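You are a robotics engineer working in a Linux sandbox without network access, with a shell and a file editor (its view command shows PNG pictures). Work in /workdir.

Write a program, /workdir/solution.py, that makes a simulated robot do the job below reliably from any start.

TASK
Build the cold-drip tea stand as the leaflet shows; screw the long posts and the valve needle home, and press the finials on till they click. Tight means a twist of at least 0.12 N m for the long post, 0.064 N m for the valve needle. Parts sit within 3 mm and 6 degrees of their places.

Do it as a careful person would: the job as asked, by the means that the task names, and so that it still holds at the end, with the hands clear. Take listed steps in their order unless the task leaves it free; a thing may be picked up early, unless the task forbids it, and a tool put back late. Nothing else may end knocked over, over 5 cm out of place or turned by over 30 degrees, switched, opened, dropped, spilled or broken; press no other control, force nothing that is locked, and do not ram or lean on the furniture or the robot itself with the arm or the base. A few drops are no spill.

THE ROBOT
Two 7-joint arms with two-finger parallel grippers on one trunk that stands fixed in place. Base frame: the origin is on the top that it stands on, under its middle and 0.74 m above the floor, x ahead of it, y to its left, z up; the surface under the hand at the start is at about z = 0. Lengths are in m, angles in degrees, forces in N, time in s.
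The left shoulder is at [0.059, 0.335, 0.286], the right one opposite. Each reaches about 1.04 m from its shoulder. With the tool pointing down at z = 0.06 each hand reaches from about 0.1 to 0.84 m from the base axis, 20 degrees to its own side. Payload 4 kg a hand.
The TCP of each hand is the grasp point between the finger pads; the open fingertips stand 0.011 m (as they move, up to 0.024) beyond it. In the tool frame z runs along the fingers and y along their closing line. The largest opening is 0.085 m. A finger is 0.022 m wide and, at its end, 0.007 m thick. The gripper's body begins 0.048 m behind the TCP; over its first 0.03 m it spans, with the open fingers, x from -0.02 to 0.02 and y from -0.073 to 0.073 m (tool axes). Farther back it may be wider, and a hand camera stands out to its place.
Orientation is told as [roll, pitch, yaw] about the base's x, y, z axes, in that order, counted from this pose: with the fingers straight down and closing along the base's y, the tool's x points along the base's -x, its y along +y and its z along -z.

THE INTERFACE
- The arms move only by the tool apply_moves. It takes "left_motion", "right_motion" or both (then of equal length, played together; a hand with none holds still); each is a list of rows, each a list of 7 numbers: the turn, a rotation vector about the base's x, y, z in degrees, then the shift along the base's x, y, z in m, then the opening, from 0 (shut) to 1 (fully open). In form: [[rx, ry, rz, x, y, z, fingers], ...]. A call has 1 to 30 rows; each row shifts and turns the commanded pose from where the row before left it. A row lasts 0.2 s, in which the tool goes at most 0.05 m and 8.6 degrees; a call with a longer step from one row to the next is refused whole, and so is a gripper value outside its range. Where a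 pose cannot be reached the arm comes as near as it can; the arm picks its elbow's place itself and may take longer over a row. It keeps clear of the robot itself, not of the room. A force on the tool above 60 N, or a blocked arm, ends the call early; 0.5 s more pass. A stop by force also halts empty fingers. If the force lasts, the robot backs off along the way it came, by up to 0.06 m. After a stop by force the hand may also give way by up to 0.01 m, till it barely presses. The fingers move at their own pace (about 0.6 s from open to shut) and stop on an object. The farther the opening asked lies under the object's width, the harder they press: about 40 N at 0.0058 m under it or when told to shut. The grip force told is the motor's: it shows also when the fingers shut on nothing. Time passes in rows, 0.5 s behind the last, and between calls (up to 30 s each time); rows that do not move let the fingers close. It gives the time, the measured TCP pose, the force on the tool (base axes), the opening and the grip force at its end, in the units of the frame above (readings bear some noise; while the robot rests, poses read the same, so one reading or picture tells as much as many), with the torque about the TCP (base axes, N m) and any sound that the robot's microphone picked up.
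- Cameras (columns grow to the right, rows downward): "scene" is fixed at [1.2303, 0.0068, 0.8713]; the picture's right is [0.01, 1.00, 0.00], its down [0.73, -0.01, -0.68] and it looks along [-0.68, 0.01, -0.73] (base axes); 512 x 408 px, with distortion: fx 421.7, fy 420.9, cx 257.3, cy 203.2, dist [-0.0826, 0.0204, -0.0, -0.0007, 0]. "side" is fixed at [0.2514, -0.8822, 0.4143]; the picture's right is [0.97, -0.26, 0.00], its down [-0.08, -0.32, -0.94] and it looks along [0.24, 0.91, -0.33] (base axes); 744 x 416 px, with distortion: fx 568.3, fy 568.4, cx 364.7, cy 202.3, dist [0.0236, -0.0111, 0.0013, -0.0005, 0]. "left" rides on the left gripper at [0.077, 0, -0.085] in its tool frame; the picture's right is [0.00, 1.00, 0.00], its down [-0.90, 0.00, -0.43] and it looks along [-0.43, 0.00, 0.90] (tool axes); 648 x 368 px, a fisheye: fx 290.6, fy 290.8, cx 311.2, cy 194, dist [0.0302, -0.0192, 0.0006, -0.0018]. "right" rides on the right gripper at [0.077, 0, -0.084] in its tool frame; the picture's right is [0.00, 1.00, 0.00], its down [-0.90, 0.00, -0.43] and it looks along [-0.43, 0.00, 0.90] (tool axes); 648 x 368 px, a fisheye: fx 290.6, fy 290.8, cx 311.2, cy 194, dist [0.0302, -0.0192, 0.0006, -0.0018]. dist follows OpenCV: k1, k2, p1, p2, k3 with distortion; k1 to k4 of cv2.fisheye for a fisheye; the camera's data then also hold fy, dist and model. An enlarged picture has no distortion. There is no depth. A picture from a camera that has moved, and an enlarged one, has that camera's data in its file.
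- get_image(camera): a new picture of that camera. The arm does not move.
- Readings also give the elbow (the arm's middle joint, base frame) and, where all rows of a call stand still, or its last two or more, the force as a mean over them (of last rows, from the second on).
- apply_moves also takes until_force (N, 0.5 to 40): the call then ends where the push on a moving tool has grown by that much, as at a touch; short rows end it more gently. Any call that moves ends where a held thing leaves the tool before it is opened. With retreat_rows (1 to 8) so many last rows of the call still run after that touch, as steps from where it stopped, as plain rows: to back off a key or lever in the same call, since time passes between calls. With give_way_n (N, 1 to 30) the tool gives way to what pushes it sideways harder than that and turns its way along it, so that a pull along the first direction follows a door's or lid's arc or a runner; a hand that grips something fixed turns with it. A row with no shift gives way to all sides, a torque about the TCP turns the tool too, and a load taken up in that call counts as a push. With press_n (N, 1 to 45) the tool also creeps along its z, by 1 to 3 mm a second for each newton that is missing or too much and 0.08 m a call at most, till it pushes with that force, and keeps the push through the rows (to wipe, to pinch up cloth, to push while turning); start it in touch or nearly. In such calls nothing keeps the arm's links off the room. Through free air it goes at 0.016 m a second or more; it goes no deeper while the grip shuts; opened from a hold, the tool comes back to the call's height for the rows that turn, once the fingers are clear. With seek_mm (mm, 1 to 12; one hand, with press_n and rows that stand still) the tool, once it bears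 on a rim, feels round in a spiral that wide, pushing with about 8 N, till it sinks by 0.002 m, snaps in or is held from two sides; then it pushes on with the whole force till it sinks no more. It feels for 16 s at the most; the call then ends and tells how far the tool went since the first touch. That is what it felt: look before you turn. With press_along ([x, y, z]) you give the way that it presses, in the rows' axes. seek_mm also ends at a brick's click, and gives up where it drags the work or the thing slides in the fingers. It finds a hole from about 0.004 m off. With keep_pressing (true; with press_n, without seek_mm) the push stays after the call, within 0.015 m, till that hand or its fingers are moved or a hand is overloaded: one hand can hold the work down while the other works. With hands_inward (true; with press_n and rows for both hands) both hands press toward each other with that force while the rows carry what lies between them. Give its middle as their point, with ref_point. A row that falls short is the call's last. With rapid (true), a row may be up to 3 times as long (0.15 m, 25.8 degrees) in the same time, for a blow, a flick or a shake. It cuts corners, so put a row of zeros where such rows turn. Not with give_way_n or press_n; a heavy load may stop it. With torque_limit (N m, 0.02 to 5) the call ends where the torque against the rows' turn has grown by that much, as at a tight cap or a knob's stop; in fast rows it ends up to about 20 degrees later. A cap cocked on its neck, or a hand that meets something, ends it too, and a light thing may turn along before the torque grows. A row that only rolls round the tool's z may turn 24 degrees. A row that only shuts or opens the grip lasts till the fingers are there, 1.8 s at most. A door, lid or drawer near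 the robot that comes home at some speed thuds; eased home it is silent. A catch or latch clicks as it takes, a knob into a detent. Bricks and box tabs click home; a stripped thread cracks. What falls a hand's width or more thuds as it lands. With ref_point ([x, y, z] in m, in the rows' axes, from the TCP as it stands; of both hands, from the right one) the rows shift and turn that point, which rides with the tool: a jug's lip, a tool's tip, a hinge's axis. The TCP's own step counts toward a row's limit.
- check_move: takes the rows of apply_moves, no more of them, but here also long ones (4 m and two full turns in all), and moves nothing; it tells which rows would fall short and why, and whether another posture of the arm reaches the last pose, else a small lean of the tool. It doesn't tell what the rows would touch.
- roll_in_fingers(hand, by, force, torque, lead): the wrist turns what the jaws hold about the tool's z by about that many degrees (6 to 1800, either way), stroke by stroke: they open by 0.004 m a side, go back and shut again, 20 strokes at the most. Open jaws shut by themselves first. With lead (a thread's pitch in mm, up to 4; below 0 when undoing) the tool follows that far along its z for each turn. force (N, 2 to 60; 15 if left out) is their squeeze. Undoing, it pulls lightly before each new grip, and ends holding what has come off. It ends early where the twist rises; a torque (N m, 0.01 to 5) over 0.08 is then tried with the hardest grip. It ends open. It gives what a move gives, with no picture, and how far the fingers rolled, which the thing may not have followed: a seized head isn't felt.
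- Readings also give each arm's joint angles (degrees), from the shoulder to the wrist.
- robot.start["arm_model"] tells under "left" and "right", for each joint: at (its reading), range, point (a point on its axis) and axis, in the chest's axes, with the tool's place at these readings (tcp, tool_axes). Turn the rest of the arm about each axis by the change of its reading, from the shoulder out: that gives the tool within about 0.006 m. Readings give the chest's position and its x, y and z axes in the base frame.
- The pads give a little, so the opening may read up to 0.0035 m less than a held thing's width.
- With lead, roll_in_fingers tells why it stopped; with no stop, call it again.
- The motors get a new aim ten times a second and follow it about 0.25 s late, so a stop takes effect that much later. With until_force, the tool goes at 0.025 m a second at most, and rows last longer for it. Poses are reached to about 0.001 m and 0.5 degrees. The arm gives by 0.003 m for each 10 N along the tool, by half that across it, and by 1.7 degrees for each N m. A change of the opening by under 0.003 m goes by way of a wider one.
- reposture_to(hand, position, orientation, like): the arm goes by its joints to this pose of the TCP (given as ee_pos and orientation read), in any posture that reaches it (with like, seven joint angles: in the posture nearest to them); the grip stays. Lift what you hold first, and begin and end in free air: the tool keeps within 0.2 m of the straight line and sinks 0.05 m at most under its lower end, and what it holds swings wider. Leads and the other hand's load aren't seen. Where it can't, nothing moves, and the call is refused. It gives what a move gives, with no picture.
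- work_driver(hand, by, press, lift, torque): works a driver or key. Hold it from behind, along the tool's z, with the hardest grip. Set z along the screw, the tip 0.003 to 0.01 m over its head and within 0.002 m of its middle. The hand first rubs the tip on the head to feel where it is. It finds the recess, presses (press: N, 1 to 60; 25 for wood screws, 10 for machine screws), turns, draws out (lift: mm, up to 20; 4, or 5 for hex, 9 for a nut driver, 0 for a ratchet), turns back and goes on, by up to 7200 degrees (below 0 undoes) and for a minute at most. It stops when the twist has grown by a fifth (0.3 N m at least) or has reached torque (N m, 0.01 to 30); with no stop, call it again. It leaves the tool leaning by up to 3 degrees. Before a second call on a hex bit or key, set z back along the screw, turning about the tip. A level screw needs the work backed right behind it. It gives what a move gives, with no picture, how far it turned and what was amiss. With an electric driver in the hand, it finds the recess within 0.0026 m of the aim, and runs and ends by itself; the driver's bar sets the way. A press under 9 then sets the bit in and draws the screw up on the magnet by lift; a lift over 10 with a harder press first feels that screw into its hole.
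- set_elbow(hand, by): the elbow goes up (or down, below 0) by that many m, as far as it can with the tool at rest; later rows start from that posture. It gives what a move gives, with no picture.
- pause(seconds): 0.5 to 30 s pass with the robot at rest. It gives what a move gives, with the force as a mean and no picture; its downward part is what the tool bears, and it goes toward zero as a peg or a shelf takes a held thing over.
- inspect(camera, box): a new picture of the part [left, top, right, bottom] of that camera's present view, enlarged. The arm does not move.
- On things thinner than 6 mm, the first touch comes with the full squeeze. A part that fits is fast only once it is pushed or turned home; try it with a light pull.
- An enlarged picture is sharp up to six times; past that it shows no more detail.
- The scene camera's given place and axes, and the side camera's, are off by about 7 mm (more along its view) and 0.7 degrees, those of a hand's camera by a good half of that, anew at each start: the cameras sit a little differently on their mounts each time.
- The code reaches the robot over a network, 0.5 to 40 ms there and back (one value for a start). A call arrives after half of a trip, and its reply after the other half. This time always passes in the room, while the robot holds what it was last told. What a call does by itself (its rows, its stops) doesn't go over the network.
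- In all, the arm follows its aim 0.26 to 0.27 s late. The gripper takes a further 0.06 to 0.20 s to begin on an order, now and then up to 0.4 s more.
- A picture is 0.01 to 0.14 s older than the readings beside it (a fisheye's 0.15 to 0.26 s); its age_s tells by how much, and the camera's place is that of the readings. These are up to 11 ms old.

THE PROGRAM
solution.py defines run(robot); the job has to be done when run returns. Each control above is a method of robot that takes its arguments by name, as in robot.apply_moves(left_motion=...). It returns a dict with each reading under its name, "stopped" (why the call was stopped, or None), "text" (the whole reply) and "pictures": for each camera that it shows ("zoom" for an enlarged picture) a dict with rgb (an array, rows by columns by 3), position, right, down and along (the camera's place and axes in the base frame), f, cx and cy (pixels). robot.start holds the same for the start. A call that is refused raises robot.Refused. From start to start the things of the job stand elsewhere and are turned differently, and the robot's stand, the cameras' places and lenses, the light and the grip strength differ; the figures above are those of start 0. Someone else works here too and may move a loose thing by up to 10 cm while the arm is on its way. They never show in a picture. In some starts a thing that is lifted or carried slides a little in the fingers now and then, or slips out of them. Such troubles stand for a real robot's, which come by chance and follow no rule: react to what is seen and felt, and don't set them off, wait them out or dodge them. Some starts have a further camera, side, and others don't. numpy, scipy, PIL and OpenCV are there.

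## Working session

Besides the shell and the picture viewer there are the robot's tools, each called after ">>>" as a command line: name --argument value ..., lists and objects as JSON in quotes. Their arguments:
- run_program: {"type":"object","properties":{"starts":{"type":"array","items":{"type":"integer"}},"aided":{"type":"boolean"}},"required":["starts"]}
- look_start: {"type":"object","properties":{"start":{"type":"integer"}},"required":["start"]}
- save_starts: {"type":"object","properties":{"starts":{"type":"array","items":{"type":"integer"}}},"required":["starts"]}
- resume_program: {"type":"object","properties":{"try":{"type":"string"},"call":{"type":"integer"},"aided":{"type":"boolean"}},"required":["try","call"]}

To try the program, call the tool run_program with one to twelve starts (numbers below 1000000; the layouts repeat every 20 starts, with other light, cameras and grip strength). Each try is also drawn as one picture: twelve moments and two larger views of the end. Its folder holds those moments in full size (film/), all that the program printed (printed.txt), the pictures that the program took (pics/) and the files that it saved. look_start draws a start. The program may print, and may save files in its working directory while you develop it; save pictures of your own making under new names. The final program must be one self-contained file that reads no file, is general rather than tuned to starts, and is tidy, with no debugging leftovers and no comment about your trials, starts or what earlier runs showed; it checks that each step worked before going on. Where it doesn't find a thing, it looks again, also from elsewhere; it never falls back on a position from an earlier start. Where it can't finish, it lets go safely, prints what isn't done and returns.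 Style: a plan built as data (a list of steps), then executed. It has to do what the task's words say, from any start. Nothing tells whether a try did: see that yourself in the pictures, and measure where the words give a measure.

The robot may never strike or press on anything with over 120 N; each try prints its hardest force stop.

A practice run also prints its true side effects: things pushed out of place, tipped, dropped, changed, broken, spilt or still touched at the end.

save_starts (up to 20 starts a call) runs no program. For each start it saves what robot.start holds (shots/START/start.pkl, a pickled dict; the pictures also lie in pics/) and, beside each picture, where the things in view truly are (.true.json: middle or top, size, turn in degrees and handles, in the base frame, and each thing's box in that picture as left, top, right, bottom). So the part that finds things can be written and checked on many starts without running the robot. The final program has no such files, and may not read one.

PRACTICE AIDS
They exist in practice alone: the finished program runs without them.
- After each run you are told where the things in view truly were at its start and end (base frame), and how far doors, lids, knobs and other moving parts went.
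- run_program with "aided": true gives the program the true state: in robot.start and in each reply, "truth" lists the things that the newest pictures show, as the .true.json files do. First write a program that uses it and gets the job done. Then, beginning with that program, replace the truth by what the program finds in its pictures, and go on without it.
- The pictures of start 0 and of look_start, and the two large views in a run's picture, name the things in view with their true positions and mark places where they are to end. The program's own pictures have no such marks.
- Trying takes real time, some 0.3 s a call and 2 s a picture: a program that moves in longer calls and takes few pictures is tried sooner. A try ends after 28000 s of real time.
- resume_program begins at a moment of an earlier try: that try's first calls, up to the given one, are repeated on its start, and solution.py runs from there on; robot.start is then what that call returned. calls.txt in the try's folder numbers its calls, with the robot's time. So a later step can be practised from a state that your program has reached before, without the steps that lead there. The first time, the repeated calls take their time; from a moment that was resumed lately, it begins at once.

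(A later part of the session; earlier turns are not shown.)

```bash
cd /workdir && cat src/m5_arm.py src/m6_ways.py src/m7_cell.py
```

```text
# ---------------------------------------------------------------- arms

class Kinematics:
    """One arm's joints, to foresee how it follows a path of its tool."""

    UPPER_ARM, FOREARM, HAND = 0.42, 0.315, 0.3095
    EASY_RANGE = np.radians([(-165, 165), (-20, 115), (-110, 110), (6, 141), (-120, 120), (12, 114), (-163, 163)])

    def __init__(self, start, hand):
        model = start["arm_model"][hand]
        chest = pose(np.array(start["chest axes"]).T, start["chest position"])
        self.zero = np.radians(model["at"])
        self.points = apply(chest, model["point"])
        self.shoulder = self.points[1]
        self.axes = unit(np.array(model["axis"]) @ chest[:3, :3].T)
        self.tool = chest @ pose(Rotation.from_matrix(np.array(model["tool_axes"]).T).as_matrix(), model["tcp"])
        self.twists = np.zeros((7, 4, 4))
        self.twists[:, :3, :3] = np.cross(np.eye(3), self.axes[:, None])
        self.twists[:, :3, 3] = np.cross(self.points, self.axes)
        self.squares = self.twists @ self.twists

    def forward(self, joints):
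        """The tool's pose, and a point on and the direction of each joint's axis."""
        q = (joints - self.zero)[:, None, None]
        links = np.eye(4) + np.sin(q) * self.twists + (1 - np.cos(q)) * self.squares
        for k in range(1, 7):
            links[k] = links[k - 1] @ links[k]
        points = np.einsum("kij,kj->ki", links[:, :3, :3], self.points) + links[:, :3, 3]
        return links[6] @ self.tool, points, np.einsum("kij,kj->ki", links[:, :3, :3], self.axes)

    def step(self, joints, goal):
        """The least change of the joints towards goal, and how far off the tool was."""
        tool, points, axes = self.forward(joints)
        spin = goal[:3, :3] @ tool[:3, :3].T
        error = np.r_[goal[:3, 3] - tool[:3, 3], 0.15 * (spin - spin.T)[[2, 0, 1], [1, 2, 0]]]
        slopes = np.c_[np.cross(axes, tool[:3, 3] - points), 0.3 * axes].T
        return slopes.T @ np.linalg.solve(slopes @ slopes.T + 1e-4 * np.eye(6), error), np.linalg.norm(error)

    def trace(self, joints, path):
        """The joints at each pose of the path, or None if the arm would not get through."""
        low = np.minimum(self.EASY_RANGE[:, 0], joints - 0.02)
        high = np.maximum(self.EASY_RANGE[:, 1], joints + 0.02)
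        postures = []
        for goal in path:
            for _ in range(4):
                change, error = self.step(joints, goal)
                joints = joints + change
                if error < 0.01:
                    break
            if error > 0.01 or np.any(joints < low) or np.any(joints > high):
                return None
            postures.append(joints)
        return postures

    def bones(self, joints):
        """Points along the arm's middle line, from the upper arm to the back of the hand."""
        tool, points, _ = self.forward(joints)
        chain = [points[2], points[3], points[4], points[5], apply(tool, [0, 0, -0.2])]
        return np.concatenate([np.linspace(a, b, 4)[1:] for a, b in itertools.pairwise(chain)])

    def strain(self, tool):
        """How hard it is for the arm to hold its tool so; infinite where it cannot."""
        to_wrist = tool[:3, 3] - self.HAND * tool[:3, 2] - self.shoulder
        span = np.linalg.norm(to_wrist)
        if not 0.26 < span < 0.727:
            return np.inf
        out = to_wrist / span
        along = (self.UPPER_ARM ** 2 - self.FOREARM ** 2 + span ** 2) / (2 * span)
        elbow = along * out + np.sqrt(self.UPPER_ARM ** 2 - along ** 2) * unit(UP - out[2] * out)
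        forearm, way = unit(to_wrist - elbow), tool[:3, 2]
        bend = angle(forearm, way)
        roll = angle(way - forearm * (way @ forearm), forearm * (elbow @ forearm) - elbow)
        if not 14 < bend < 114 or roll > 115:
            return np.inf
        return span + 25 * max(span - 0.68, 0.3 - span, 0) + max(bend - 104, 28 - bend, 0) / 8 + max(roll - 60, 0) / 40


class Arm:
    """One arm with its hand and camera; aim is the pose that it was last told, tool the one it measures."""

    HOME_JOINTS = np.radians([-17, 16, 0, 72, 0, 92, 0])

    def __init__(self, robot, hand):
        self.robot, self.hand = robot, hand
        self.side = 1 if hand == "left" else -1
        self.model, self.camera, self.lens = Kinematics(robot.start, hand), Camera(), robot.start["pictures"][hand]
        self.read(robot.start)
        self.aim, self.opening = self.tool, WIDEST
        self.lens_pose = inverse(self.tool) @ camera_pose(self.lens)
        self.load = self.held = None
        self.home = self.model.forward(self.HOME_JOINTS)[0]

    def read(self, reply):
        def reading(name):
            return reply[f"{self.hand}_{name}"]

        axes = Rotation.from_euler("xyz", reading("orientation"), degrees=True).as_matrix()
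        self.tool = pose(axes, reading("ee_pos")) @ DOWN
        self.joints = np.radians(reading("joint angles"))
        self.width, self.force = reading("grip_width"), np.array(reading("force"))
        self.reply = reply

    def cloud(self):
        return tool_cloud(self.width, self.load.shape, self.held) if self.load else tool_cloud(self.opening)

    def is_home(self):
        return distance(self.aim, self.home) < MM

    def motion(self, path):
        """The rows for a path, as the argument of apply_moves or check_move."""
        opening = min(self.opening / WIDEST, 1)
        return {f"{self.hand}_motion": [np.r_[turn_between(a, b), b[:3, 3] - a[:3, 3], opening].tolist()
                                        for a, b in itertools.pairwise([self.aim, *path])]}

    def can_follow(self, path):
        """Asks the robot whether it reaches every pose of the path."""
        every = len(path) // 29 + 1
        return "fall short" not in self.robot.check_move(**self.motion([*path[every - 1:-1:every], path[-1]]))["text"]

    def follow(self, path, **options):
        """Moves through the poses, one a row; returns why the robot stopped early, or None."""
        for first in range(0, len(path), 30):
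            piece = path[first:first + 30]
            self.read(self.robot.apply_moves(**self.motion(piece), **options))
            stopped = self.reply["stopped"]
            astray = distance(self.tool, piece[-1]) > 0.006 or np.linalg.norm(turn_between(self.tool, piece[-1])) > 3
            self.aim = self.tool if stopped or astray or "press_n" in options else piece[-1]
            self.check_load()
            if stopped or (astray and "press_n" not in options):
                return stopped or "it fell short"
        return None

    def travel(self, path):
        """Follows a path through free air, and comes to rest."""
        stopped = self.follow([*path, path[-1]])
        if stopped:
            raise Trouble(f"the {self.hand} arm did not get through ({stopped})")

    def creep(self, *goals, force=4.0, step=0.005):
        """Goes slowly through the goals till it feels a push; returns whether it did."""
        path = [p for a, b in itertools.pairwise([self.aim, *goals]) for p in glide(a, b, step)]
        return bool(self.follow(path, until_force=force))

    def press(self, force, rows=5, **options):
        """Pushes straight down with that force."""
        return self.follow([self.aim] * rows, press_n=force, press_along=[0, 0, -1], **options)

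    def set_opening(self, width):
        self.opening = width
        self.follow([self.aim] * 2)

    def let_go(self, width):
        self.load = None
        self.set_opening(width)

    def check_load(self):
        """Notices when the fingers have shut on nothing."""
        if self.load and self.width < GRIPS[self.load.name][0] * MM - 0.007:
            self.load.score, self.load = 0.0, None
            raise Trouble("it slipped out of the fingers")

    def screw(self, degrees, twist, pitch):
        """Turns what is between the fingers; returns how far, and whether the twist was reached."""
        self.load = None
        self.read(self.robot.roll_in_fingers(hand=self.hand, by=degrees, torque=twist, lead=pitch))
        self.aim, self.opening = self.tool, self.width
        return self.reply["fingers rolled"], "rose to the torque" in (self.reply["stopped"] or "")

    def unwind(self):
        """At home, brings the elbow and the wrist back to the middle of their ranges."""
        if np.abs(self.joints - self.HOME_JOINTS).max() > np.radians(20):
            angles = Rotation.from_matrix((self.home @ DOWN)[:3, :3]).as_euler("xyz", degrees=True)
            self.read(self.robot.reposture_to(hand=self.hand, position=self.home[:3, 3].tolist(),
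                                              orientation=angles.tolist(), like=np.degrees(self.HOME_JOINTS).tolist()))
            self.aim = self.home

    def look(self, point, radius):
        """An enlarged picture of what lies within radius of the point."""
        seen = apply(inverse(self.tool @ self.lens_pose), point)
        focal, size = self.lens["f"], np.array(self.lens["rgb"].shape[1::-1])
        half = np.clip(focal * np.arctan(radius / np.linalg.norm(seen)), 60, 200)
        centre = unit(seen[:2]) * np.radians(angle(seen, UP)) * focal + [self.lens["cx"], self.lens["cy"]]
        centre = np.clip(centre, [half, 30], size - [half, 30])
        extent = np.minimum(half, np.minimum(centre, size - centre))
        reply = self.robot.inspect(camera=self.hand, box=np.r_[centre - extent, centre + extent].tolist())
        return View(reply["pictures"]["zoom"], self.camera, self.tool, self.width)


# ---------------------------------------------------------------- ways and grasps

STANDOFF = 0.065
CRUISE = 0.15


def cheapest(options, *surcharges):
    """Yields the options, given as (cost, option), by rising cost; surcharges are worked out only as needed."""
    heap = sorted((cost, k, 0, option) for k, (cost, option) in enumerate(options) if cost < np.inf)
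    while heap:
        cost, k, stage, option = heapq.heappop(heap)
        if stage == len(surcharges):
            yield cost, option
            continue
        cost += surcharges[stage](option)
        if cost < np.inf:
            heapq.heappush(heap, (cost, k, stage + 1, option))


def column(foot, height, step=0.02):
    """Poses from height above foot down to it."""
    return [moved(foot, UP * z) for z in np.linspace(height, 0, int(height / step) + 2)]


def ways(start, goal, cruise):
    """Paths from start to goal that rise, cross over and come down, the plainest first."""
    a, b = start[:3, 3], goal[:3, 3]
    swing = unit(np.cross(start[:3, 2], goal[:3, 2])) * np.radians(angle(start[:3, 2], goal[:3, 2]))
    twist = heading(inverse(nudged(start, np.r_[0, 0, 0, swing])) @ goal)
    across, near = unit(np.cross(UP, b - a)), np.linalg.norm((b - a)[:2]) < 0.08
    levels = [0.0] * int(near) + [cruise] + [z for z in (0.24, 0.3, 0.36, 0.42, 0.48) if z > cruise + 0.02] + [0.0]
    bends = [(0, 1, 0), (0.35, 1, 0), (0, 0.65, 0), (0.35, 0.65, 0), (0.3, 0.7, 0.15), (0.3, 0.7, -0.15)]
    for level, (first, last, aside), spin in itertools.product(levels, bends, (twist, twist - 360 * np.sign(twist))):
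        vias = [(np.maximum(a + s * (b - a), [-np.inf, -np.inf, level]) + aside * across, s) for s in (first, last)]
        path, degrees = [], abs(spin) + np.degrees(np.linalg.norm(swing))
        for (p, s), (q, t) in itertools.pairwise([(a, 0), *vias, (b, 1)]):
            count = int(np.ceil(max(np.linalg.norm(q - p) / 0.04, degrees * (t - s) / 8) - 1e-6))
            for share in np.linspace(0, 1, count + 1)[bool(not path):] if count else ():
                done = s + share * (t - s)
                path.append(nudged(start @ turn("z", spin * done), np.r_[p + share * (q - p) - a, swing * done]))
        yield spin, path or [goal]


class Room:
    """The things that an arm has to keep clear of."""

    FAR = 0.02

    def __init__(self, things):
        self.things = things
        corners = [apply(thing.pose, thing.shape.hull) for thing in things]
        self.low = np.array([c.min(0) - t.margin for c, t in zip(corners, things)]) - 1.5 * self.FAR
        self.high = np.array([c.max(0) + t.margin for c, t in zip(corners, things)]) + 1.5 * self.FAR

    def gaps(self, points, radii, extra=0.0):
        """For each thing near the balls: how much room is left between them and it."""
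        points, radii = points.reshape(-1, 3), np.broadcast_to(radii, points.shape[:-1]).ravel()
        low, high = self.low - extra, self.high + extra
        for k in np.flatnonzero(np.all((low < points.max(0)) & (high > points.min(0)), 1)):
            thing, near = self.things[k], np.flatnonzero(points[:, 2] < high[k, 2])
            near = near[np.all((points[near] > low[k]) & (points[near] < high[k]), 1)]
            if len(near):
                yield np.min(thing.shape.gap(apply(inverse(thing.pose), points[near])) - radii[near]) - thing.margin

    def clearance(self, poses, cloud):
        return list(self.gaps(np.array([apply(p, cloud[:, :3]) for p in poses]), cloud[:, 3]))

    def crowding(self, poses, cloud):
        """A cost that grows as the cloud, at these poses, comes near to things; infinite if it meets one."""
        gaps = np.array(self.clearance(poses, cloud))
        return np.inf if np.any(gaps < 0) else np.sum(np.maximum(1 - gaps / 0.015, 0) ** 2)

    def route(self, model, joints, start, goal, cloud, then=(), accept=None):
        """A free path to goal from which the arm can go on through the poses then, and its last joints."""
        cruise = CRUISE - min(np.min(cloud[:, :3] @ p[2, :3]) for p in (start, goal))
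        ends = [min(self.clearance([p], cloud), default=self.FAR) - 2 * MM for p in (start, goal)]
        stuck = {}
        for spin, path in ways(start, goal, cruise):
            if stuck.get(spin, 0) > 7:
                continue
            postures = model.trace(joints, [*path, *then])
            if postures is None:
                stuck[spin] = stuck.get(spin, 0) + 1
            elif self.passes(model, [start, *path], postures, cloud, ends) and (not accept or accept([*path, *then])):
                return path, postures[-1]
        return None

    def passes(self, model, path, postures, cloud, ends):
        """Whether hand and arm keep a safe gap all along; near the ends the gap there is enough."""
        points = np.array([apply(p, cloud[:, :3]) for p in path])
        points = np.concatenate([points, (points[1:] + points[:-1]) / 2])
        safe = 0.015
        for end, gap in zip((points[0], points[len(path) - 1]), ends):
            safe = np.minimum(safe, gap + 0.2 * np.linalg.norm(points - end, axis=2))
        bones = np.array([model.bones(joints) for joints in postures[::2] + postures[-1:]])
        return (all(gap > 0 for gap in self.gaps(points, cloud[:, 3] + safe))
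                and all(gap > 0 for gap in self.gaps(bones, 0.055, extra=0.04)))


@dataclass
class Grasp:
    """A way to take a part: its pose (spun to suit), its pose in the tool's frame, and the fingers' opening."""
    place: np.ndarray
    held: np.ndarray
    opening: float
    tilt: float

    @property
    def tool(self):
        return self.place @ inverse(self.held)


def pad_places(part, tilt, up):
    """For a hand that leans by tilt from the part's axis: its axes, the places of its TCP that hold, and how well.

    up is the direction in the part's frame that points up as it is put down.
    """
    width, low, high, lowest = np.array(GRIPS[part.name]) * MM
    tip, axes = fingertip(width), (turn("y", tilt) @ DOWN)[:3, :3]
    tcp = np.insert(cells((-0.012, low - 0.02), (0.0121, high + 0.03), 0.0005).reshape(-1, 2)[::3], 1, 0, 1)
    tcp -= (tip - 0.008) * axes[:, 2]
    on_pad = (UP * np.linspace(low, high, 24)[:, None] - tcp[:, None]) @ axes
    touching = (np.abs(on_pad[..., 0]) < PAD_HALF_WIDTH - 2 * MM) & (np.abs(on_pad[..., 2] - tip + 0.016) < 0.016)
    contact, share = touching.mean(1) * (high - low), touching / (touching.sum(1, keepdims=True) + 1e-6)
    floor = lowest if up[2] > 0.9 else np.min(part.shape.hull @ up) + 2 * MM
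    fits = ((contact > min(4 * MM, 0.6 * (high - low)))
            & (np.min(part.shape.hull @ axes[:, 2]) - tcp @ axes[:, 2] > -PALM)
            & (tcp @ up + np.min(finger_ends(width) @ axes.T @ up) > floor))
    merit = (np.minimum(contact / min(0.028, high - low), 1)
             - np.sum(share * (25 * np.abs(on_pad[..., 0]) + 0.3 * (on_pad[..., 2] > tip - 3 * MM)), 1))
    return pose(axes), tcp[fits], merit[fits]


def grasps(part, tilts, up, table):
    """Yields (cost, Grasp) for hands that lean by the tilts from the part's axis, from all sides."""
    width, low, high, _ = np.array(GRIPS[part.name]) * MM
    spins = range(0, 360, 180 if part.name == "shelf" else 15)
    ends = (1, -1) if high - low > 0.05 and part.tilt > 30 else (1,)
    for tilt in tilts:
        axes, tcp, merit = pad_places(part, tilt, up)
        for spin, spare in itertools.product(spins, (0.018, 0.01)):
            place, opening = part.pose @ turn("z", spin), min(width + spare, WIDEST)
            tool = place @ axes
            lean = angle(tool[:3, 2], -UP)
            if lean > 58 or not len(tcp):
                continue
            tips = np.concatenate([finger_ends(width), finger_ends(opening)]) @ tool[:3, :3].T
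            tips = apply(place, tcp)[:, None] + tips
            clear = np.all(tips[..., 2] > MAT_TOP * (table.inset(tips[..., :2]) > -3 * MM) + 1.5 * MM, 1)
            for end in ends if clear.any() else ():
                best = np.where(clear, merit + end * tcp[:, 2], -np.inf).argmax()
                cost = (lean + abs(tilt)) / 35 + 2 * (1 - merit[best]) + 2 * abs(tool[2, 1])
                yield (cost + 0.7 * (spare < 0.015) + 0.5 * (end < 0),
                       Grasp(place, inverse(moved(axes, tcp[best])), opening, tilt))


def viewpoints(arm, target, reach, azimuth):
    """Yields (cost, tool pose) from which the hand's camera sees the target from about that far and that side."""
    outward = unit((target - arm.model.shoulder) * [1, 1, 0])
    for lean, spin, extra in itertools.product((0, 15, -15, 30, 45), (0, 25, -25, 50, -50), (0, 0.06, 0.15)):
        axes = turn(np.cross(outward, UP), lean) @ turn("z", azimuth + spin) @ DOWN
        tool = shift(*target) @ axes @ shift(-0.04, 0, 0.085 - reach - extra)
        yield abs(lean) / 20 + abs(spin) / 30 + extra * 12 + arm.model.strain(tool), tool


# ---------------------------------------------------------------- the work place

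SURE = 0.38
SEARCH_ORDER = ("plinth", "shelf", "dripper", "spreader", "needle", "coaster", "long post", "beaker", "lid",
                "short post", "strainer", "tank", "finial")


class Bench:
    """What is known of the work place, and how the arms get about in it and look at it."""

    def __init__(self, robot):
        self.arms = [Arm(robot, hand) for hand in HANDS]
        self.table = self.leaflet = None
        self.loose, self.built = [], []
        self.fixtures = [Thing("mast", np.eye(4)),
                         *(Thing("pillar", shift(*arm.model.shoulder[:2])) for arm in self.arms)]

    def things(self):
        """All that stands on the table."""
        carried = [arm.load for arm in self.arms]
        return [t for t in (self.leaflet, *self.loose, *self.built, *self.fixtures) if t and t not in carried]

    def room(self, arm, without=None, others_home=True):
        """What the arm has to keep clear of."""
        things = [t for t in self.things() if t is not without] + (self.table.things if self.table else [])
        for other in self.arms:
            if other is not arm:
                joints = other.HOME_JOINTS if others_home else other.joints
                hand = apply(other.model.forward(joints)[0], thinned(hand_cloud(85)[:, :3], 0.07))
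                things += [Thing("joint", shift(*p), margin=0.01) for p in (*other.model.bones(joints), *hand)]
        return Room(things)

    def move(self, arm, goal, then=()):
        """Takes the arm to goal by a free way, if there is one from which it can go on through the poses then."""
        route = self.room(arm, others_home=False).route(arm.model, arm.joints, arm.aim, goal, arm.cloud(), then,
                                                        arm.can_follow)
        if route:
            arm.travel(route[0])
        return bool(route)

    def park(self, arm):
        """Takes the arm home, where it is clear of the work."""
        goals = [arm.home @ turn("z", spin) for spin in (0, 90, -90, 180)]
        if not arm.is_home() and not any(self.move(arm, goal) for goal in goals):
            arm.creep(moved(arm.aim, UP * 0.05))
            if not any(self.move(arm, goal) for goal in goals):
                raise Trouble(f"the {arm.hand} arm finds no way home")
        arm.unwind()

    def make_way_for(self, arm):
        for other in self.arms:
            if other is not arm:
                self.park(other)

    def view(self, arm, target, radius, reach, azimuth):
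        """A picture of the target from about that far and that side, or None if the arm cannot get there."""
        self.make_way_for(arm)
        room, cloud = self.room(arm), arm.cloud() + [0, 0, 0, 0.015]
        options = cheapest(viewpoints(arm, target, reach, azimuth), lambda tool: room.crowding([tool], cloud))
        for _, tool in itertools.islice(options, 12):
            if self.move(arm, tool):
                return arm.look(target, radius)
        return None

    def overview(self, round_):
        """Pictures of the whole work area, taken from other places in each round."""
        views = []
        for arm in self.arms:
            if arm.opening < WIDEST:
                arm.set_opening(WIDEST)
            azimuth, y = ((180, 0.18), (20, 0.12), (100, 0.26))[round_ % 3]
            views += [self.view(arm, np.array([x, y * arm.side, 0]), 1.0, 0.445, azimuth * arm.side)
                      for x in (0.2, 0.46, 0.72)]
        return [view for view in views if view]

    def get_bearings(self):
        """Finds the mat, the leaflet and the plinth, calibrates both hands' cameras on it, and finds the parts."""
        for arm in self.arms:
            arm.travel(glide(arm.aim, moved(arm.aim, UP * max(0.37 - arm.aim[2, 3], 0))))
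        views = []
        for round_ in range(3):
            views += self.overview(round_)
            for arm in self.arms:
                arm.camera.mat_colour = mat_colour([view for view in views if view.camera is arm.camera])
            self.table, self.leaflet = Table(views), find_leaflet(views)
            place, score = self.search(views, *WORK_AREA, step=0.006).find("plinth", reach=0.02)
            if self.leaflet and score > 0.15 and all(self.calibrate_on(arm, place) for arm in self.arms):
                break
        else:
            raise Trouble("the plinth or the leaflet is not to be seen")
        self.table, self.leaflet = Table(views), find_leaflet(views) or self.leaflet
        self.take_stock([step.part for step in PLAN], views)
        for thing in self.loose:
            if thing.name == "needle" and thing.tilt < 15:
                self.fixtures.append(Thing("holder", standing(thing.pose[:3, 3])))

    def calibrate_on(self, arm, plinth):
        """Learns how the arm's camera sits on its mount, from views of the plinth."""
        first = heading(arm.home @ DOWN)
        views = [self.view(arm, plinth[:3, 3], 0.14, reach, first + spin)
                 for reach, spin in ((0.4, -90), (0.29, 0), (0.31, 90))]
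        views = [view for view in views if view]
        for view in views[:1]:
            plinth = best_shift(SHAPES["plinth"], [view], plinth, np.eye(3), 0.02)
        return len(views) > 1 and calibrate(arm.camera, views, plinth)[1] > 0.45

    def search(self, views, low, high, step=0.004, known=()):
        """A search of that region, which leaves out the leaflet, the stand and the known things."""
        search = Search(views, self.table, low, high, step, [(t.shape, t.pose) for t in self.built])
        for thing in (self.leaflet, *self.built, *known):
            if thing:
                search.claim(thing.shape, thing.pose)
        return search

    def take_stock(self, names, views=()):
        """Finds all loose parts anew, looking from more and more places till the first of the names is seen."""
        views = list(views) or self.overview(0)
        for round_ in range(1, 4):
            search, found = self.search(views, *WORK_AREA), []
            for name in sorted(names, key=SEARCH_ORDER.index):
                place, score = search.find(name)
                if score > 0.5 * SURE:
                    found.append(Thing(name, place, score=score))
                    search.claim(SHAPES[name], place)
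            self.loose = found
            sure = [thing.name for thing in found if thing.score > SURE]
            if len(sure) == len(names) or (round_ > 1 and names[0] in sure) or round_ == 3:
                return
            views += self.overview(round_)

    def screens(self, thing):
        """The things that may hide some of this one."""
        return [(t.shape, t.pose) for t in self.things()
                if t is not thing and t.name in GRIPS and np.linalg.norm(t.middle - thing.middle) < 0.2]

    def study(self, arm, part):
        """Looks at a part closely from three sides to tell how it lies; returns whether it is there."""
        first = heading(arm.aim @ DOWN)
        views = [self.view(arm, part.middle, part.shape.reach + 0.04, 0.2, first + spin) for spin in (0, 70, 140)]
        others = [thing for thing in self.loose if thing is not part and thing.score > SURE]
        search = self.search([v for v in views if v], part.middle[:2] - 0.04, part.middle[:2] + 0.04, 0.002, others)
        place, part.score = search.find(part.name, count=12, reach=0.008)
        if part.score > SURE:
            part.pose, part.studied = place, True
        return part.score > SURE

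    def confirm(self, arm, part):
        """Measures a part's place from just above it; returns whether it is there."""
        view, screens = arm.look(part.middle, part.shape.reach + 0.02), self.screens(part)
        give = 0 if part.tilt < 1 else 3
        place = best_shift(part.shape, [view], part.pose, np.eye(3), 0.008, screens)
        place, quality = fit_pose(part.shape, [view], place, [2, 2, 0.3, give, give, 2], screens=screens,
                                  spreads=(2, 1.5, 1, 0.6, 0.4))
        part.score = quality * np.sqrt(colour_fit(part.shape, [view], place))
        if part.score > SURE:
            part.pose = place
        return part.score > SURE

    def free_spots(self, part, lie, suits=lambda place: True):
        """Some places on the bare mat where the part could be set down with the axes lie: (cost, pose)."""
        lie = settled(part.shape, lie @ shift(*-part.shape.middle), MAT_TOP)
        room = Room([thing for thing in self.things() if thing is not part])
        body = apply(lie, part.shape.hull)
        cloud = np.c_[body, np.full(len(body), 0.008 if part.name == "plinth" else 0.018)]
        rim = cv2.convexHull(np.float32(body[:, :2]))
        under = cells(body.min(0)[:2] - 0.004, body.max(0)[:2] + 0.004, 0.003).reshape(-1, 2)
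        under = at_height(under[[cv2.pointPolygonTest(rim, tuple(p), True) > -0.004 for p in under]], MAT_TOP + MM)

        def blocked(place):
            points = apply(place, under)
            own = part.shape.gap(apply(inverse(part.pose), points)) < 0.012
            return np.inf if not np.all(self.table.is_bare(points[:, :2]) | own) or not suits(place @ lie) else 0

        spots = cells(*WORK_AREA, 0.015).reshape(-1, 2)
        spots = spots[self.table.inset(spots) > 0.02]
        yaws = (0,) if lie[2, 2] > 0.9 and part.name not in ("plinth", "shelf") else range(0, 180, 15)
        options = [(8 * np.linalg.norm(spot - [0.42, 0.0]), standing([*spot, 0], yaw)) for spot in spots for yaw in yaws]
        found = []
        for cost, place in cheapest(options, blocked, lambda place: 2 * room.crowding([place], cloud)):
            if all(distance(place, other) > 0.04 or angle(place[:3, 0], other[:3, 0]) > 25 for _, other in found):
                found.append((cost, place))
                if len(found) == 6:
                    break
        return [(cost, place @ lie) for cost, place in found]
```

```bash
cd /workdir && cat src/m8_build.py dev/lib.py dev/fake.py
```

```text
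# ---------------------------------------------------------------- building

@dataclass(frozen=True)
class Step:
    """One part and how it is fitted; lengths are in mm, from the middle of the plinth's foot."""
    part: str
    x: float = 0  # where its foot ends: along the plinth
    z: float = 0  # and above it
    rise: float = 20  # how far above that it is clear of the stand
    depth: float = 0  # how far it slides on or in
    thread: float = 0  # how far it is then screwed in, at 1 mm a turn
    twist: float = 0  # the twist (N m) at which it is tight
    click: bool = False

    @property
    def seat(self):
        return shift(self.x * MM, 0, self.z * MM)


SIDES = (POST_X, -POST_X)
PLAN = [
    Step("plinth"),
    *(Step("long post", x, 16, rise=25, depth=7, thread=4, twist=0.2) for x in SIDES),
    Step("coaster", 0, 16, rise=20, depth=3),
    Step("beaker", 0, 28, rise=18),
    Step("shelf", 0, 116, rise=34, depth=20),
    Step("dripper", 0, 102, rise=46, depth=24),
    Step("strainer", 0, 115.5, rise=50, depth=36),
    Step("spreader", 0, 154, rise=22, depth=6),
    *(Step("short post", x, 126, rise=25, depth=10) for x in SIDES),
    Step("shelf", 0, 196, rise=32, depth=17),
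    *(Step("finial", x, 206, rise=22, depth=7, click=True) for x in SIDES),
    Step("tank", 0, 197, rise=42, depth=9),
    Step("needle", 0, 208, rise=78, depth=8, thread=4, twist=0.1),
    Step("lid", 0, 266, rise=46, depth=6),
]

UPRIGHT_TILTS = (0, 10, -10, 20, -20, 30, -30)
STEEP_TILTS = (40, -40, 50, -50, 60, -60, 70, -70)
LYING_TILTS = (50, -50, 70, -70, 90, -90, 110, -110, 135, -135)
ATTEMPTS = 5


def hovers(tool, rise):
    """Poses above a seat, (cost, pose); those aside from it let the camera see past the held part."""
    back = -unit(tool[:3, 0] * [1, 1, 0])
    return [(cost, moved(tool, UP * rise + back * aside)) for cost, aside in ((0, 0.04), (0.5, 0.02), (1.2, 0))]


def upright(place, position):
    """The pose at that position, turned the least so that its z is vertical."""
    lean = unit(np.cross(place[:3, 2], UP)) * np.radians(angle(place[:3, 2], UP))
    return nudged(place, np.r_[position - place[:3, 3], lean])


def spun(targets, name):
    """The targets, (cost, pose), in all turns about the vertical that make no difference to the part."""
    return [(cost, tipped(SHAPES[name], place, "z", spin)) for cost, place in targets
            for spin in range(0, 360, 15 if place[2, 2] > 0.9 and name != "shelf" and name != "plinth" else 180)]


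class Builder(Bench):
    """Fetches the parts and fits them."""

    def __init__(self, robot):
        super().__init__(robot)
        self.done = []

    def wanted(self):
        return [step.part for step in PLAN[len(self.done):]]

    def placings(self, arm, room, part, held, targets, rise):
        """Yields (cost, (tool pose, hover pose)) with which the arm could put the part on one of the targets."""
        width = GRIPS[part.name][0] * MM
        hands = np.concatenate([tool_cloud(width), tool_cloud(width + 0.012)])
        loaded = tool_cloud(width, part.shape, held) + [0, 0, 0, 3 * MM]
        tools = [(cost, place @ inverse(held)) for cost, place in targets]
        options = [(cost + extra + arm.model.strain(tool) + arm.model.strain(hover), (tool, hover))
                   for cost, tool in tools for extra, hover in hovers(tool, rise)]
        return cheapest(options, lambda o: room.crowding([o[0], moved(o[0], UP * rise / 2)], hands),
                        lambda o: room.crowding([moved(o[0], UP * rise), o[1]], loaded))

    def way_to_place(self, arm, room, joints, start, part, held, targets, rise, accept=None):
        """The way on which the arm can carry the part from start to above a target, and the tool's pose there."""
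        cloud = tool_cloud(GRIPS[part.name][0] * MM, part.shape, held)
        best = itertools.islice(self.placings(arm, room, part, held, targets, rise), 24)
        best = sorted(best, key=lambda b: b[0] + np.linalg.norm(turn_between(start, b[1][0])) / 300)
        for _, (tool, hover) in best[:10]:
            route = room.route(arm.model, joints, start, hover, cloud, column(tool, rise), accept)
            if route:
                return route[0], tool
        return None

    def choose_grasp(self, parts, tilts, targets, rise):
        """The best (arm, part, grasp) for taking one of the parts to one of the targets, or None."""
        rooms = {(arm, part): self.room(arm, without=part) for arm in self.arms for part in parts}
        options, placing_costs = [], {}
        for part in parts if targets else ():
            for cost, grasp in grasps(part, tilts, targets[0][1][2, :3], self.table):
                options += [(cost + arm.model.strain(grasp.tool) + arm.model.strain(moved(grasp.tool, UP * STANDOFF))
                             + np.linalg.norm(turn_between(arm.aim, grasp.tool)) / 300 + 0.3 * arm.is_home(),
                             (arm, part, grasp))
                            for arm in self.arms]

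        def picking(option):
            arm, part, grasp = option
            cloud, poses = tool_cloud(grasp.opening), column(grasp.tool, STANDOFF)
            if min(part.shape.gap(apply(inverse(part.pose) @ p, cloud[:, :3])).min() for p in poses) < 0:
                return np.inf
            return rooms[arm, part].crowding(poses, cloud)

        def placing(option):
            arm, part, grasp = option
            key = (arm, grasp.tilt, *np.round(grasp.held[:3, 3] / 0.002))
            if key not in placing_costs:
                best = self.placings(arm, rooms[arm, part], part, grasp.held, targets, rise)
                placing_costs[key] = next(best, (np.inf,))[0]
            return placing_costs[key]

        for _, (arm, part, grasp) in itertools.islice(cheapest(options, placing, picking), 24):
            above, down = moved(grasp.tool, UP * STANDOFF), column(grasp.tool, STANDOFF)
            route = self.room(arm).route(arm.model, arm.joints, arm.aim, above, tool_cloud(grasp.opening),
                                         down + down[::-1])
            if route and self.way_to_place(arm, rooms[arm, part], route[1], above, part, grasp.held, targets, rise):
                return arm, part, grasp
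        return None

    def pick(self, arm, part, grasp):
        """Takes the part and lifts it; returns False where a closer look calls for another grasp."""
        self.make_way_for(arm)
        arm.opening = grasp.opening
        if not self.move(arm, moved(grasp.tool, UP * STANDOFF), column(grasp.tool, STANDOFF)):
            raise Trouble("there is no way to it")
        before = part.pose
        if not self.confirm(arm, part):
            if not self.study(arm, part):
                raise Trouble("it is not where it was")
            return False
        tool = part.pose @ inverse(before) @ grasp.tool
        if self.room(arm, without=part).crowding(column(tool, STANDOFF), tool_cloud(grasp.opening)) == np.inf:
            return False
        arm.aim = arm.tool
        if arm.creep(moved(tool, UP * 0.04), tool) and arm.tool[2, 3] > tool[2, 3] + 2.5 * MM:
            self.feel_obstacle(arm)
            arm.travel(glide(arm.aim, moved(tool, UP * STANDOFF), 0.01))
            raise Trouble("the fingers met something on the way down")
        arm.set_opening(0.0)
        if abs(arm.width - GRIPS[part.name][0] * MM + MM) > 4 * MM:
            arm.set_opening(grasp.opening)
            arm.travel(glide(arm.aim, moved(tool, UP * STANDOFF), 0.01))
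            part.score = 0.0
            raise Trouble("the fingers did not close on it")
        arm.load, arm.held = part, inverse(arm.tool) @ part.pose @ inverse(before) @ grasp.place
        arm.held[1, 3] = -(arm.held[:3, :3] @ UP)[1] * np.mean(GRIPS[part.name][1:3]) * MM
        self.leave_fixture(part)
        arm.travel(glide(arm.aim, moved(tool, UP * 0.015), 0.004) + column(tool, STANDOFF)[-2::-1])
        return True

    def feel_obstacle(self, arm):
        """Notes something unseen under the fingertips."""
        for side in (-1, 1):
            tip = apply(arm.tool, [0, side * (arm.width / 2 + 4 * MM), fingertip(arm.width)])
            self.fixtures.append(Thing("peg", shift(*tip) @ shift(z=-0.012), margin=0.0))

    def leave_fixture(self, part):
        """Notes the rails or the peg that a part was lifted from."""
        if part.name == "shelf" and part.pose[2, 3] > 1.5 * MAT_TOP:
            self.fixtures.append(Thing("rails", moved(part.pose, -UP * 0.01), part.shape, margin=0.0))
        elif part.name == "long post" and part.tilt < 10:
            self.fixtures.append(Thing("peg", part.pose))

    def carry(self, arm, targets, rise):
        """Carries the load to hover near one of the targets; returns the tool's pose for setting it there."""
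        way = self.way_to_place(arm, self.room(arm), arm.joints, arm.aim, arm.load, arm.held, targets, rise,
                                arm.can_follow)
        if not way:
            raise Trouble("there is no way to its place")
        arm.travel(way[0])
        return way[1]

    def measure_load(self, arm, view):
        """Measures how the load sits in the fingers."""
        part = arm.load
        frame = pose(arm.tool[:3, :3], apply(arm.tool @ arm.held, UP * np.mean(GRIPS[part.name][1:3]) * MM))
        place, quality = fit_pose(part.shape, [view], arm.tool @ arm.held, [1.5, 1, 2, 1, 3, 0.7], frame)
        if quality < 0.35:
            raise Trouble("it is not seen in the fingers")
        arm.held = inverse(arm.tool) @ place
        return place

    def set_down(self, arm, targets):
        """Sets the load down on one of the targets on the mat."""
        part, rise = arm.load, 0.04
        target = self.carry(arm, targets, rise) @ arm.held
        place = self.measure_load(arm, arm.look(apply(arm.tool @ arm.held, part.shape.middle), part.shape.reach + 0.02))
        tool = target @ inverse(arm.held)
        weight = max(-arm.force[2], 0)
        arm.creep(moved(tool, UP * rise), moved(tool, UP * 0.008))
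        arm.creep(moved(tool, -UP * 0.008), force=weight + 3, step=0.002)
        part.pose, part.studied = settled(part.shape, moved(target, (arm.tool - tool)[:3, 3]), MAT_TOP), False
        self.release(arm, STANDOFF)

    def release(self, arm, rise):
        arm.let_go(min(arm.width + 0.012, WIDEST))
        arm.travel(glide(arm.aim, moved(arm.aim, UP * rise), 0.01))

    def candidates(self, name):
        """The loose parts of that kind, once it is known how they lie."""
        for _ in range(2):
            parts = [t for t in self.loose if t.name == name and t.score > 0.5 * SURE]
            plain = [t for t in parts if t.score > SURE and (t.studied or t.tilt < 6 and name != "finial")]
            if plain:
                return plain
            for part in parts:
                if self.study(min(self.arms, key=lambda a: np.linalg.norm(a.model.shoulder - part.middle)), part):
                    return [part]
            self.take_stock(self.wanted())
        raise Trouble("it is not to be seen")

    def fetch(self, step):
        """Takes the step's part in a hand that can fit it, setting it down another way first where need be."""
        seats, rise = self.seats(step), step.rise * MM + step.thread * MM
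        tilts = UPRIGHT_TILTS + STEEP_TILTS * (step.part == "needle")
        for _ in range(8):
            parts = self.candidates(step.part)
            choice = ((step.thread and self.choose_grasp(parts, (0,), seats, rise))
                      or self.choose_grasp(parts, tilts, seats, rise))
            if not choice:
                self.reposition(parts[0])
            elif self.pick(*choice):
                return choice[0]
        raise Trouble("no grasp suits it")

    def reposition(self, part, suits=lambda place: True):
        """Sets the part down in the middle of the mat: upright if it can be, else on its side."""
        for lie, tilts in ((np.eye(4), UPRIGHT_TILTS + STEEP_TILTS), (turn("y", 90), LYING_TILTS),
                           (turn("y", -90), LYING_TILTS)):
            spots = spun(self.free_spots(part, lie, suits), part.name)
            choice = self.choose_grasp([part], tilts, spots, 0.04)
            if choice:
                if self.pick(*choice):
                    self.set_down(choice[0], spots)
                return
        for arm in self.arms:
            self.park(arm)
        raise Trouble("no hand can take it")

    def seats(self, step):
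        return spun([(0.0, moved(self.built[0].pose @ step.seat, UP * step.thread * MM))], step.part)

    def within_reach(self, plinth):
        """Whether a hand can stand upright over each screw of a stand on this plinth."""
        tools = [plinth @ step.seat @ shift(z=SHAPES[step.part].height + 0.015) @ DOWN for step in PLAN if step.thread]
        return all(min(arm.model.strain(tool) for arm in self.arms) < 1.1 for tool in tools)

    def lay_plinth(self):
        for _ in range(4):
            plinth = self.candidates("plinth")[0]
            if self.within_reach(plinth.pose):
                self.loose.remove(plinth)
                self.built.append(Thing("plinth", plinth.pose, margin=0.0))
                return
            self.reposition(plinth, self.within_reach)
        raise Trouble("it is out of reach")

    def measure_stand(self, view, screens):
        """Lays all that is built on the picture; returns the share of its edges that were found."""
        stand = Assembly([(t.shape, step.seat) for t, step in zip(self.built, self.done)])
        place = best_shift(stand, [view], self.built[0].pose, np.eye(3), 0.006, screens, steps=6)
        place, quality = fit_pose(stand, [view], place, [3, 3, 0.3, 0, 0, 3], screens=screens)
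        if quality > 0.35:
            for thing, step in zip(self.built, self.done):
                thing.pose = standing([*place[:2, 3], MAT_TOP], heading(place)) @ step.seat
        return quality

    def measure_seat(self, view, step, screens):
        """Where the step's part has to go, measured on the parts that it goes on."""
        if self.measure_stand(view, screens) < 0.35:
            self.built[0].score = 0.0
            raise Trouble("the stand is not where it was")
        seat = self.built[0].pose @ step.seat
        body = apply(seat, SHAPES[step.part].point)
        hosts = [t for t in self.built if t.shape.gap(apply(inverse(t.pose), body)).min() < 1.5 * MM]
        if not hosts or self.built[0] in hosts:
            return seat
        host = Assembly([(t.shape, inverse(seat) @ t.pose) for t in hosts])
        screens = screens + [(t.shape, t.pose) for t in self.built if t not in hosts]
        place, quality = fit_pose(host, [view], seat, [1, 1, 0.2, 0, 0, 0.2], seat, (1.5, 1, 0.6, 0.4), screens)
        return place if quality > 0.35 else seat

    def insert(self, arm, step):
        """Puts the load on its seat, or on the start of its thread, and keeps hold of it."""
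        part, rise = arm.load, step.rise * MM
        target = self.carry(arm, self.seats(step), rise) @ arm.held
        view = arm.look(target[:3, 3] + UP * (rise + part.shape.height) / 2, 0.11)
        place = self.measure_load(arm, view)
        seat = moved(self.measure_seat(view, step, [(part.shape, place)]), UP * step.thread * MM)
        if step.part == "shelf":
            target = seat @ turn("z", 180 * (seat[:3, 0] @ place[:3, 0] < 0))
        else:
            target = upright(place, seat[:3, 3])
        tool = target @ inverse(arm.held)
        arm.creep(moved(tool, UP * rise))
        arm.aim = arm.tool
        arm.creep(moved(tool, UP * (step.depth + 5) * MM))
        arm.creep(moved(tool, -UP * 0.004), step=0.002)

        def seated():
            return arm.tool[2, 3] - tool[2, 3] < max(2 * MM, 0.3 * min(step.depth, 10) * MM)

        if not seated():
            arm.press(8)
        if not seated():
            arm.press(10, seek_mm=4)
        if not seated():
            arm.travel(glide(arm.aim, moved(tool, UP * rise), 0.005))
            raise Trouble("it does not go in")
        return target

    def screw_home(self, arm, step):
        """Turns the part till it is tight."""
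        turned = 0
        for _ in range(8):
            degrees, tight = arm.screw(1800, step.twist, 1.0)
            turned += degrees
            if tight:
                return
            if abs(arm.joints[6]) > np.radians(120):
                back = np.sign(arm.joints[6]) * (arm.model.forward(arm.joints)[2][6] @ arm.tool[:3, 2])
                arm.travel(glide(arm.aim, arm.aim @ turn("z", -90 * back)))
        raise Trouble("it does not get tight")

    def check_fit(self, arm, step, part):
        """Looks whether the part sits in its place."""
        view = arm.look(part.middle, 0.11)
        seat = self.measure_seat(view, step, [(part.shape, part.pose)])
        screens = [(t.shape, t.pose) for t in self.built]
        place, quality = fit_pose(part.shape, [view], upright(part.pose, seat[:3, 3]), [2, 2, 1, 3, 3, 1], screens=screens)
        return quality > 0.35 and distance(place, seat) < 3 * MM and angle(place[:3, 2], UP) < 6

    def fit(self, step):
        arm = next((arm for arm in self.arms if arm.load), None) or self.fetch(step)
        part = arm.load
        part.pose = self.insert(arm, step)
        if step.thread:
            if angle(arm.aim[:3, 2], -UP) > 6:
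                self.release(arm, STANDOFF)
                arm = self.fetch(step)
                part, part.pose = arm.load, self.insert(arm, step)
            self.screw_home(arm, step)
            part.pose = moved(part.pose, -UP * step.thread * MM)
        if step.click:
            arm.press(25)
        self.release(arm, max(step.rise * MM, 0.04) + 0.02)
        self.move(arm, hovers(arm.aim, 0)[0][1])
        if not self.check_fit(arm, step, part):
            raise Trouble("it does not sit right")
        self.loose.remove(part)
        self.built.append(Thing(step.part, self.built[0].pose @ step.seat, margin=0.0))

    def carry_out(self, step):
        """Does one step, trying again where something goes wrong; returns whether it is done."""
        for _ in range(ATTEMPTS):
            try:
                if not self.table:
                    self.get_bearings()
                self.lay_plinth() if step.part == "plinth" else self.fit(step)
                self.done.append(step)
                return True
            except Trouble as trouble:
                print(f"{step.part}: {trouble}")
        return False

    def finish(self):
        """Sets down what is still held and takes both hands clear."""
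        for arm in sorted(self.arms, key=lambda arm: not arm.load):
            try:
                if arm.load:
                    self.set_down(arm, spun(self.free_spots(arm.load, np.eye(4)), arm.load.name))
                self.park(arm)
            except Trouble as trouble:
                print(trouble)


def run(robot):
    builder = Builder(robot)
    for number, step in enumerate(PLAN):
        if not builder.carry_out(step):
            print("Not done:", ", ".join(step.part for step in PLAN[number:]))
            break
    else:
        print("The stand is built.")
    builder.finish()
import pickle,glob,json,sys,os
for f in sorted(glob.glob('/workdir/src/m*.py')): exec(compile(open(f).read(),f,'exec'))
np.set_printoptions(precision=4,suppress=True,linewidth=170)
def draw(view,items,scale=1):
    im=cv2.resize(view.image.astype(np.uint8)[:,:,::-1],None,fx=scale,fy=scale,interpolation=cv2.INTER_CUBIC).copy()
    for shape,place in items:
        idx,uv,ac,m=edge_points(view,shape,place)
        for p in uv: cv2.circle(im,tuple(np.round(((p+.5)*scale-.5)*16).astype(int)),12,(255,0,255),-1,cv2.LINE_AA,4)
    return im
def grid(ims,cols,w,out):
    ims=[cv2.resize(i,(w,int(i.shape[0]*w/i.shape[1])),interpolation=cv2.INTER_AREA) for i in ims]
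    h=max(i.shape[0] for i in ims)
    ims=[np.vstack([i,np.zeros((h-i.shape[0],w,3),np.uint8)]) for i in ims]
    while len(ims)%cols: ims.append(ims[0]*0)
    cv2.imwrite(out,np.vstack([np.hstack(ims[k:k+cols]) for k in range(0,len(ims),cols)]))
def survey(i):
    return pickle.load(open(sorted(glob.glob(f'/workdir/runs/01[12]_start{i}/survey.pkl'))[0],'rb'))
def ray(v,uv):
    d=np.r_[(np.array(uv)-v.centre)/v.focal,1]; return v.eye,unit(v.pose[:3,:3]@d)
def tri(obs):
    A=np.zeros((3,3));b=np.zeros(3)
    for v,uv in obs:
        o,d=ray(v,uv); M=np.eye(3)-np.outer(d,d); A+=M; b+=M@o
    return np.linalg.solve(A,b)
def onplane(v,uv,z):
    o,d=ray(v,uv); return o+d*(z-o[2])/d[2]
NAMES={'stand plinth':'plinth','cork coaster':'coaster','white beaker':'beaker','stand shelf':'shelf','short post':'short post','green dripper':'dripper','leaf strainer':'strainer','red spreader':'spreader','water tank':'tank','tank lid':'lid','long post':'long post','brass finial':'finial'}
def truth(i):
    out={}
    for f in glob.glob(f'/workdir/shots/{i}/pics/*.true.json'):
        for t in json.load(open(f))['things']: out[(t['name'],tuple(t['centre']))]=dict(t,kind=NAMES[t['name']])
    return list(out.values())
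def views_of(i,cams=None):
    cams=cams or {h:Camera() for h in HANDS}; out=[]
    for z in survey(i)['views'][:12]:
        T=z['tool'][z['hand']] if isinstance(z['tool'],dict) else z['tool']
        v=View(z,cams[z['hand']],T,0.085); v.hand=z['hand']; v.tag=z['tag']; out.append(v)
    for h in HANDS: cams[h].mat_colour=mat_colour([v for v in out if v.hand==h and v.tag=='survey'])
    return cams,out
def calibrated(i):
    M=pickle.load(open('/workdir/dev/mounts.pkl','rb'))[i]
    return views_of(i,{h:Camera(M[h]) for h in HANDS})
PAL={"mat":(90,60,30),"table":(60,90,90),"floor":(0,50,50),"white":(255,255,255),"black":(0,0,0),"steel":(140,140,140),"glass":(255,220,0),"wood":(120,190,240),"glossy wood":(220,200,255),"shaded wood":(40,100,180),"dark wood":(160,0,160),"brass":(0,255,255),"green":(0,200,0),"leaves":(120,255,160),"red":(0,0,255),"orange":(0,140,255)}
def classmap(v):
    return sum(v.colours[k][...,None]/255*np.array(c) for k,c in PAL.items()).clip(0,255).astype(np.uint8)
# the planner against a kinematic stand-in for the robot
exec(open('/workdir/dev/lib.py').read())
import time
SC=pickle.load(open('/workdir/dev/scenes.pkl','rb'))
class Fake:
    Refused=RuntimeError
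    def __init__(s,i):
        s.start=pickle.load(open(f'/workdir/shots/{i}/start.pkl','rb'))
        s.K={h:Kinematics(s.start,h) for h in HANDS}; s.q={h:np.radians(s.start[h+'_joint angles']) for h in HANDS}
        s.cmd={h:s.K[h].forward(s.q[h])[0] for h in HANDS}; s.w={h:.085 for h in HANDS}; s.part=0; s.t=0; s.n=0; s.rep=0
        s.start.update(s.reply()); s.floor=None
    def reply(s,stopped=None):
        r=dict(stopped=stopped,text='',clock=s.t); s.n+=1
        for h in HANDS:
            T=s.K[h].forward(s.q[h])[0]
            r.update({h+'_ee_pos':T[:3,3],h+'_orientation':Rotation.from_matrix((T@DOWN)[:3,:3]).as_euler('xyz',degrees=True),h+'_joint angles':np.degrees(s.q[h]),h+'_grip_width':s.w[h],h+'_force':[0,0,0],h+'_torque':[0,0,0],h+'_gripper_force':0})
        return r
    def apply_moves(s,left_motion=None,right_motion=None,until_force=None,**kw):
        h='left' if left_motion else 'right'; rows=left_motion or right_motion; assert len(rows)<=30
        for r in rows:
            assert np.linalg.norm(r[3:6])<=.05 and np.linalg.norm(r[:3])<=8.6,r
            nxt=nudged(s.cmd[h],np.r_[r[3:6],np.radians(r[:3])])
            if until_force and 0<-r[5]<0.0021 and r is rows[-2 if len(rows)>1 else -1] and s.w[h]<r[6]*.085+1 and r[6]==0: return s.reply('touch')
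            s.cmd[h]=nxt; s.t+=max(.2,np.linalg.norm(r[3:6])/.025 if until_force else 0)
            for _ in range(3): s.q[h]=np.clip(s.q[h]+s.K[h].step(s.q[h],s.cmd[h])[0],*np.radians(s.start["arm_model"][h]["range"]).T)
            s.w[h]=max(r[6]*.085,s.part if r[6]==0 else 0)
        s.t+=.5
        return s.reply()
    def check_move(s,**kw): return dict(text='ok')
    def roll_in_fingers(s,hand,**kw):
        s.t+=110; s.w[hand]+=.01; r=s.reply('the twist at the wrist rose to the torque asked for'); r['fingers rolled']=1400; return r
    def reposture_to(s,hand,position,orientation,like):
        s.q[hand]=np.radians(like); s.cmd[hand]=s.K[hand].forward(s.q[hand])[0]; s.t+=4; s.rep+=1; return s.reply()
def look(s,point,radius): s.robot.pics=getattr(s.robot,'pics',0)+1; return 'view'
Arm.look=look
class Dry(Builder):
    def __init__(s,robot,i,spin=None):
        super().__init__(robot); s.robot=robot; s.i=i; s.log=[]; s.spin=spin
    def get_bearings(s):
        for arm in s.arms: arm.travel(glide(arm.aim, moved(arm.aim, UP * max(0.37 - arm.aim[2, 3], 0))))
        n=len(s.overview(0)); d=SC[s.i]
        T=Table.__new__(Table); T.__dict__.update(d['table']); T.things=[Thing("table", np.eye(4), margin=0.0), Thing("mat", T.mat, Shape(Solid(rod(1, -20, MAT_TOP / MM), ("mat",), core=T.half / MM)), margin=0.0)]
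        s.table=T; s.leaflet=Thing('leaflet',d['leaflet'],margin=6*MM)
        P=[p for k,p in d['parts'] if k=='plinth'][0]; c=[]
        for arm in s.arms:
            first = heading(arm.home @ DOWN)
            c.append(sum(bool(s.view(arm, P[:3, 3], 0.14, reach, first + spin)) for reach, spin in ((0.4, -90), (0.29, 0), (0.31, 90))))
        s.log.append(f'views {n} {c}')
        s.loose=[Thing(k,p) for k,p in d['parts']]
        for t in s.loose:
            if t.name=='needle': s.fixtures.append(Thing("holder", standing(t.pose[:3, 3])))
            if s.spin is not None and 80<t.tilt<100 or s.spin is not None and t.tilt==76: t.pose=tipped(t.shape,t.pose,'z',s.spin)
    def confirm(s,arm,part): arm.look(0,0); s.robot.part=GRIPS[part.name][0]*MM; return True
    def study(s,arm,part):
        first = heading(arm.aim @ DOWN)
        n=sum(bool(s.view(arm, part.middle, part.shape.reach + 0.04, 0.2, first + spin)) for spin in (0, 70, 140))
        if n<3: s.log.append(f'(study {n})')
        part.studied=True; return True
    def measure_load(s,arm,view): return arm.tool@arm.held
    def measure_seat(s,view,step,screens): return s.built[0].pose@step.seat
    def check_fit(s,arm,*a): arm.look(0,0); return True
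    def take_stock(s,*a): pass
    def pick(s,arm,part,grasp):
        c=min(s.room(arm,without=part).clearance(column(grasp.tool,STANDOFF),tool_cloud(grasp.opening)),default=.02)
        r=super().pick(arm,part,grasp)
        s.log.append(f"{part.name[:5]}:{arm.hand[0].upper()}{grasp.tilt or ''}"+('' if grasp.opening-GRIPS[part.name][0]*MM>.012 or grasp.opening==WIDEST else 'n')+('' if r else '?'))
        if VERB: print(part.name,arm.hand,grasp.tilt,'held',(grasp.held[:3,3]*1000).round(1),'clear',round(c*1000,1),np.degrees(arm.joints).round())
        return r
    def set_down(s,arm,targets):
        super().set_down(arm,targets); s.log.append('(down)')
VERB=os.environ.get('V')
if __name__=='__main__':
  for a in sys.argv[1:]:
    i=int(a); t=time.time(); R=Fake(i); b=Dry(R,i,float(os.environ['SPIN']) if 'SPIN' in os.environ else None)
    for step in PLAN:
        if not b.carry_out(step): b.log.append('FAILED '+step.part); break
    b.finish(); print(i,*b.log,f'| robot {R.t:.0f}s calls {R.n} pics {R.pics} rep {R.rep} cpu {time.time()-t:.0f}s',flush=True)
```

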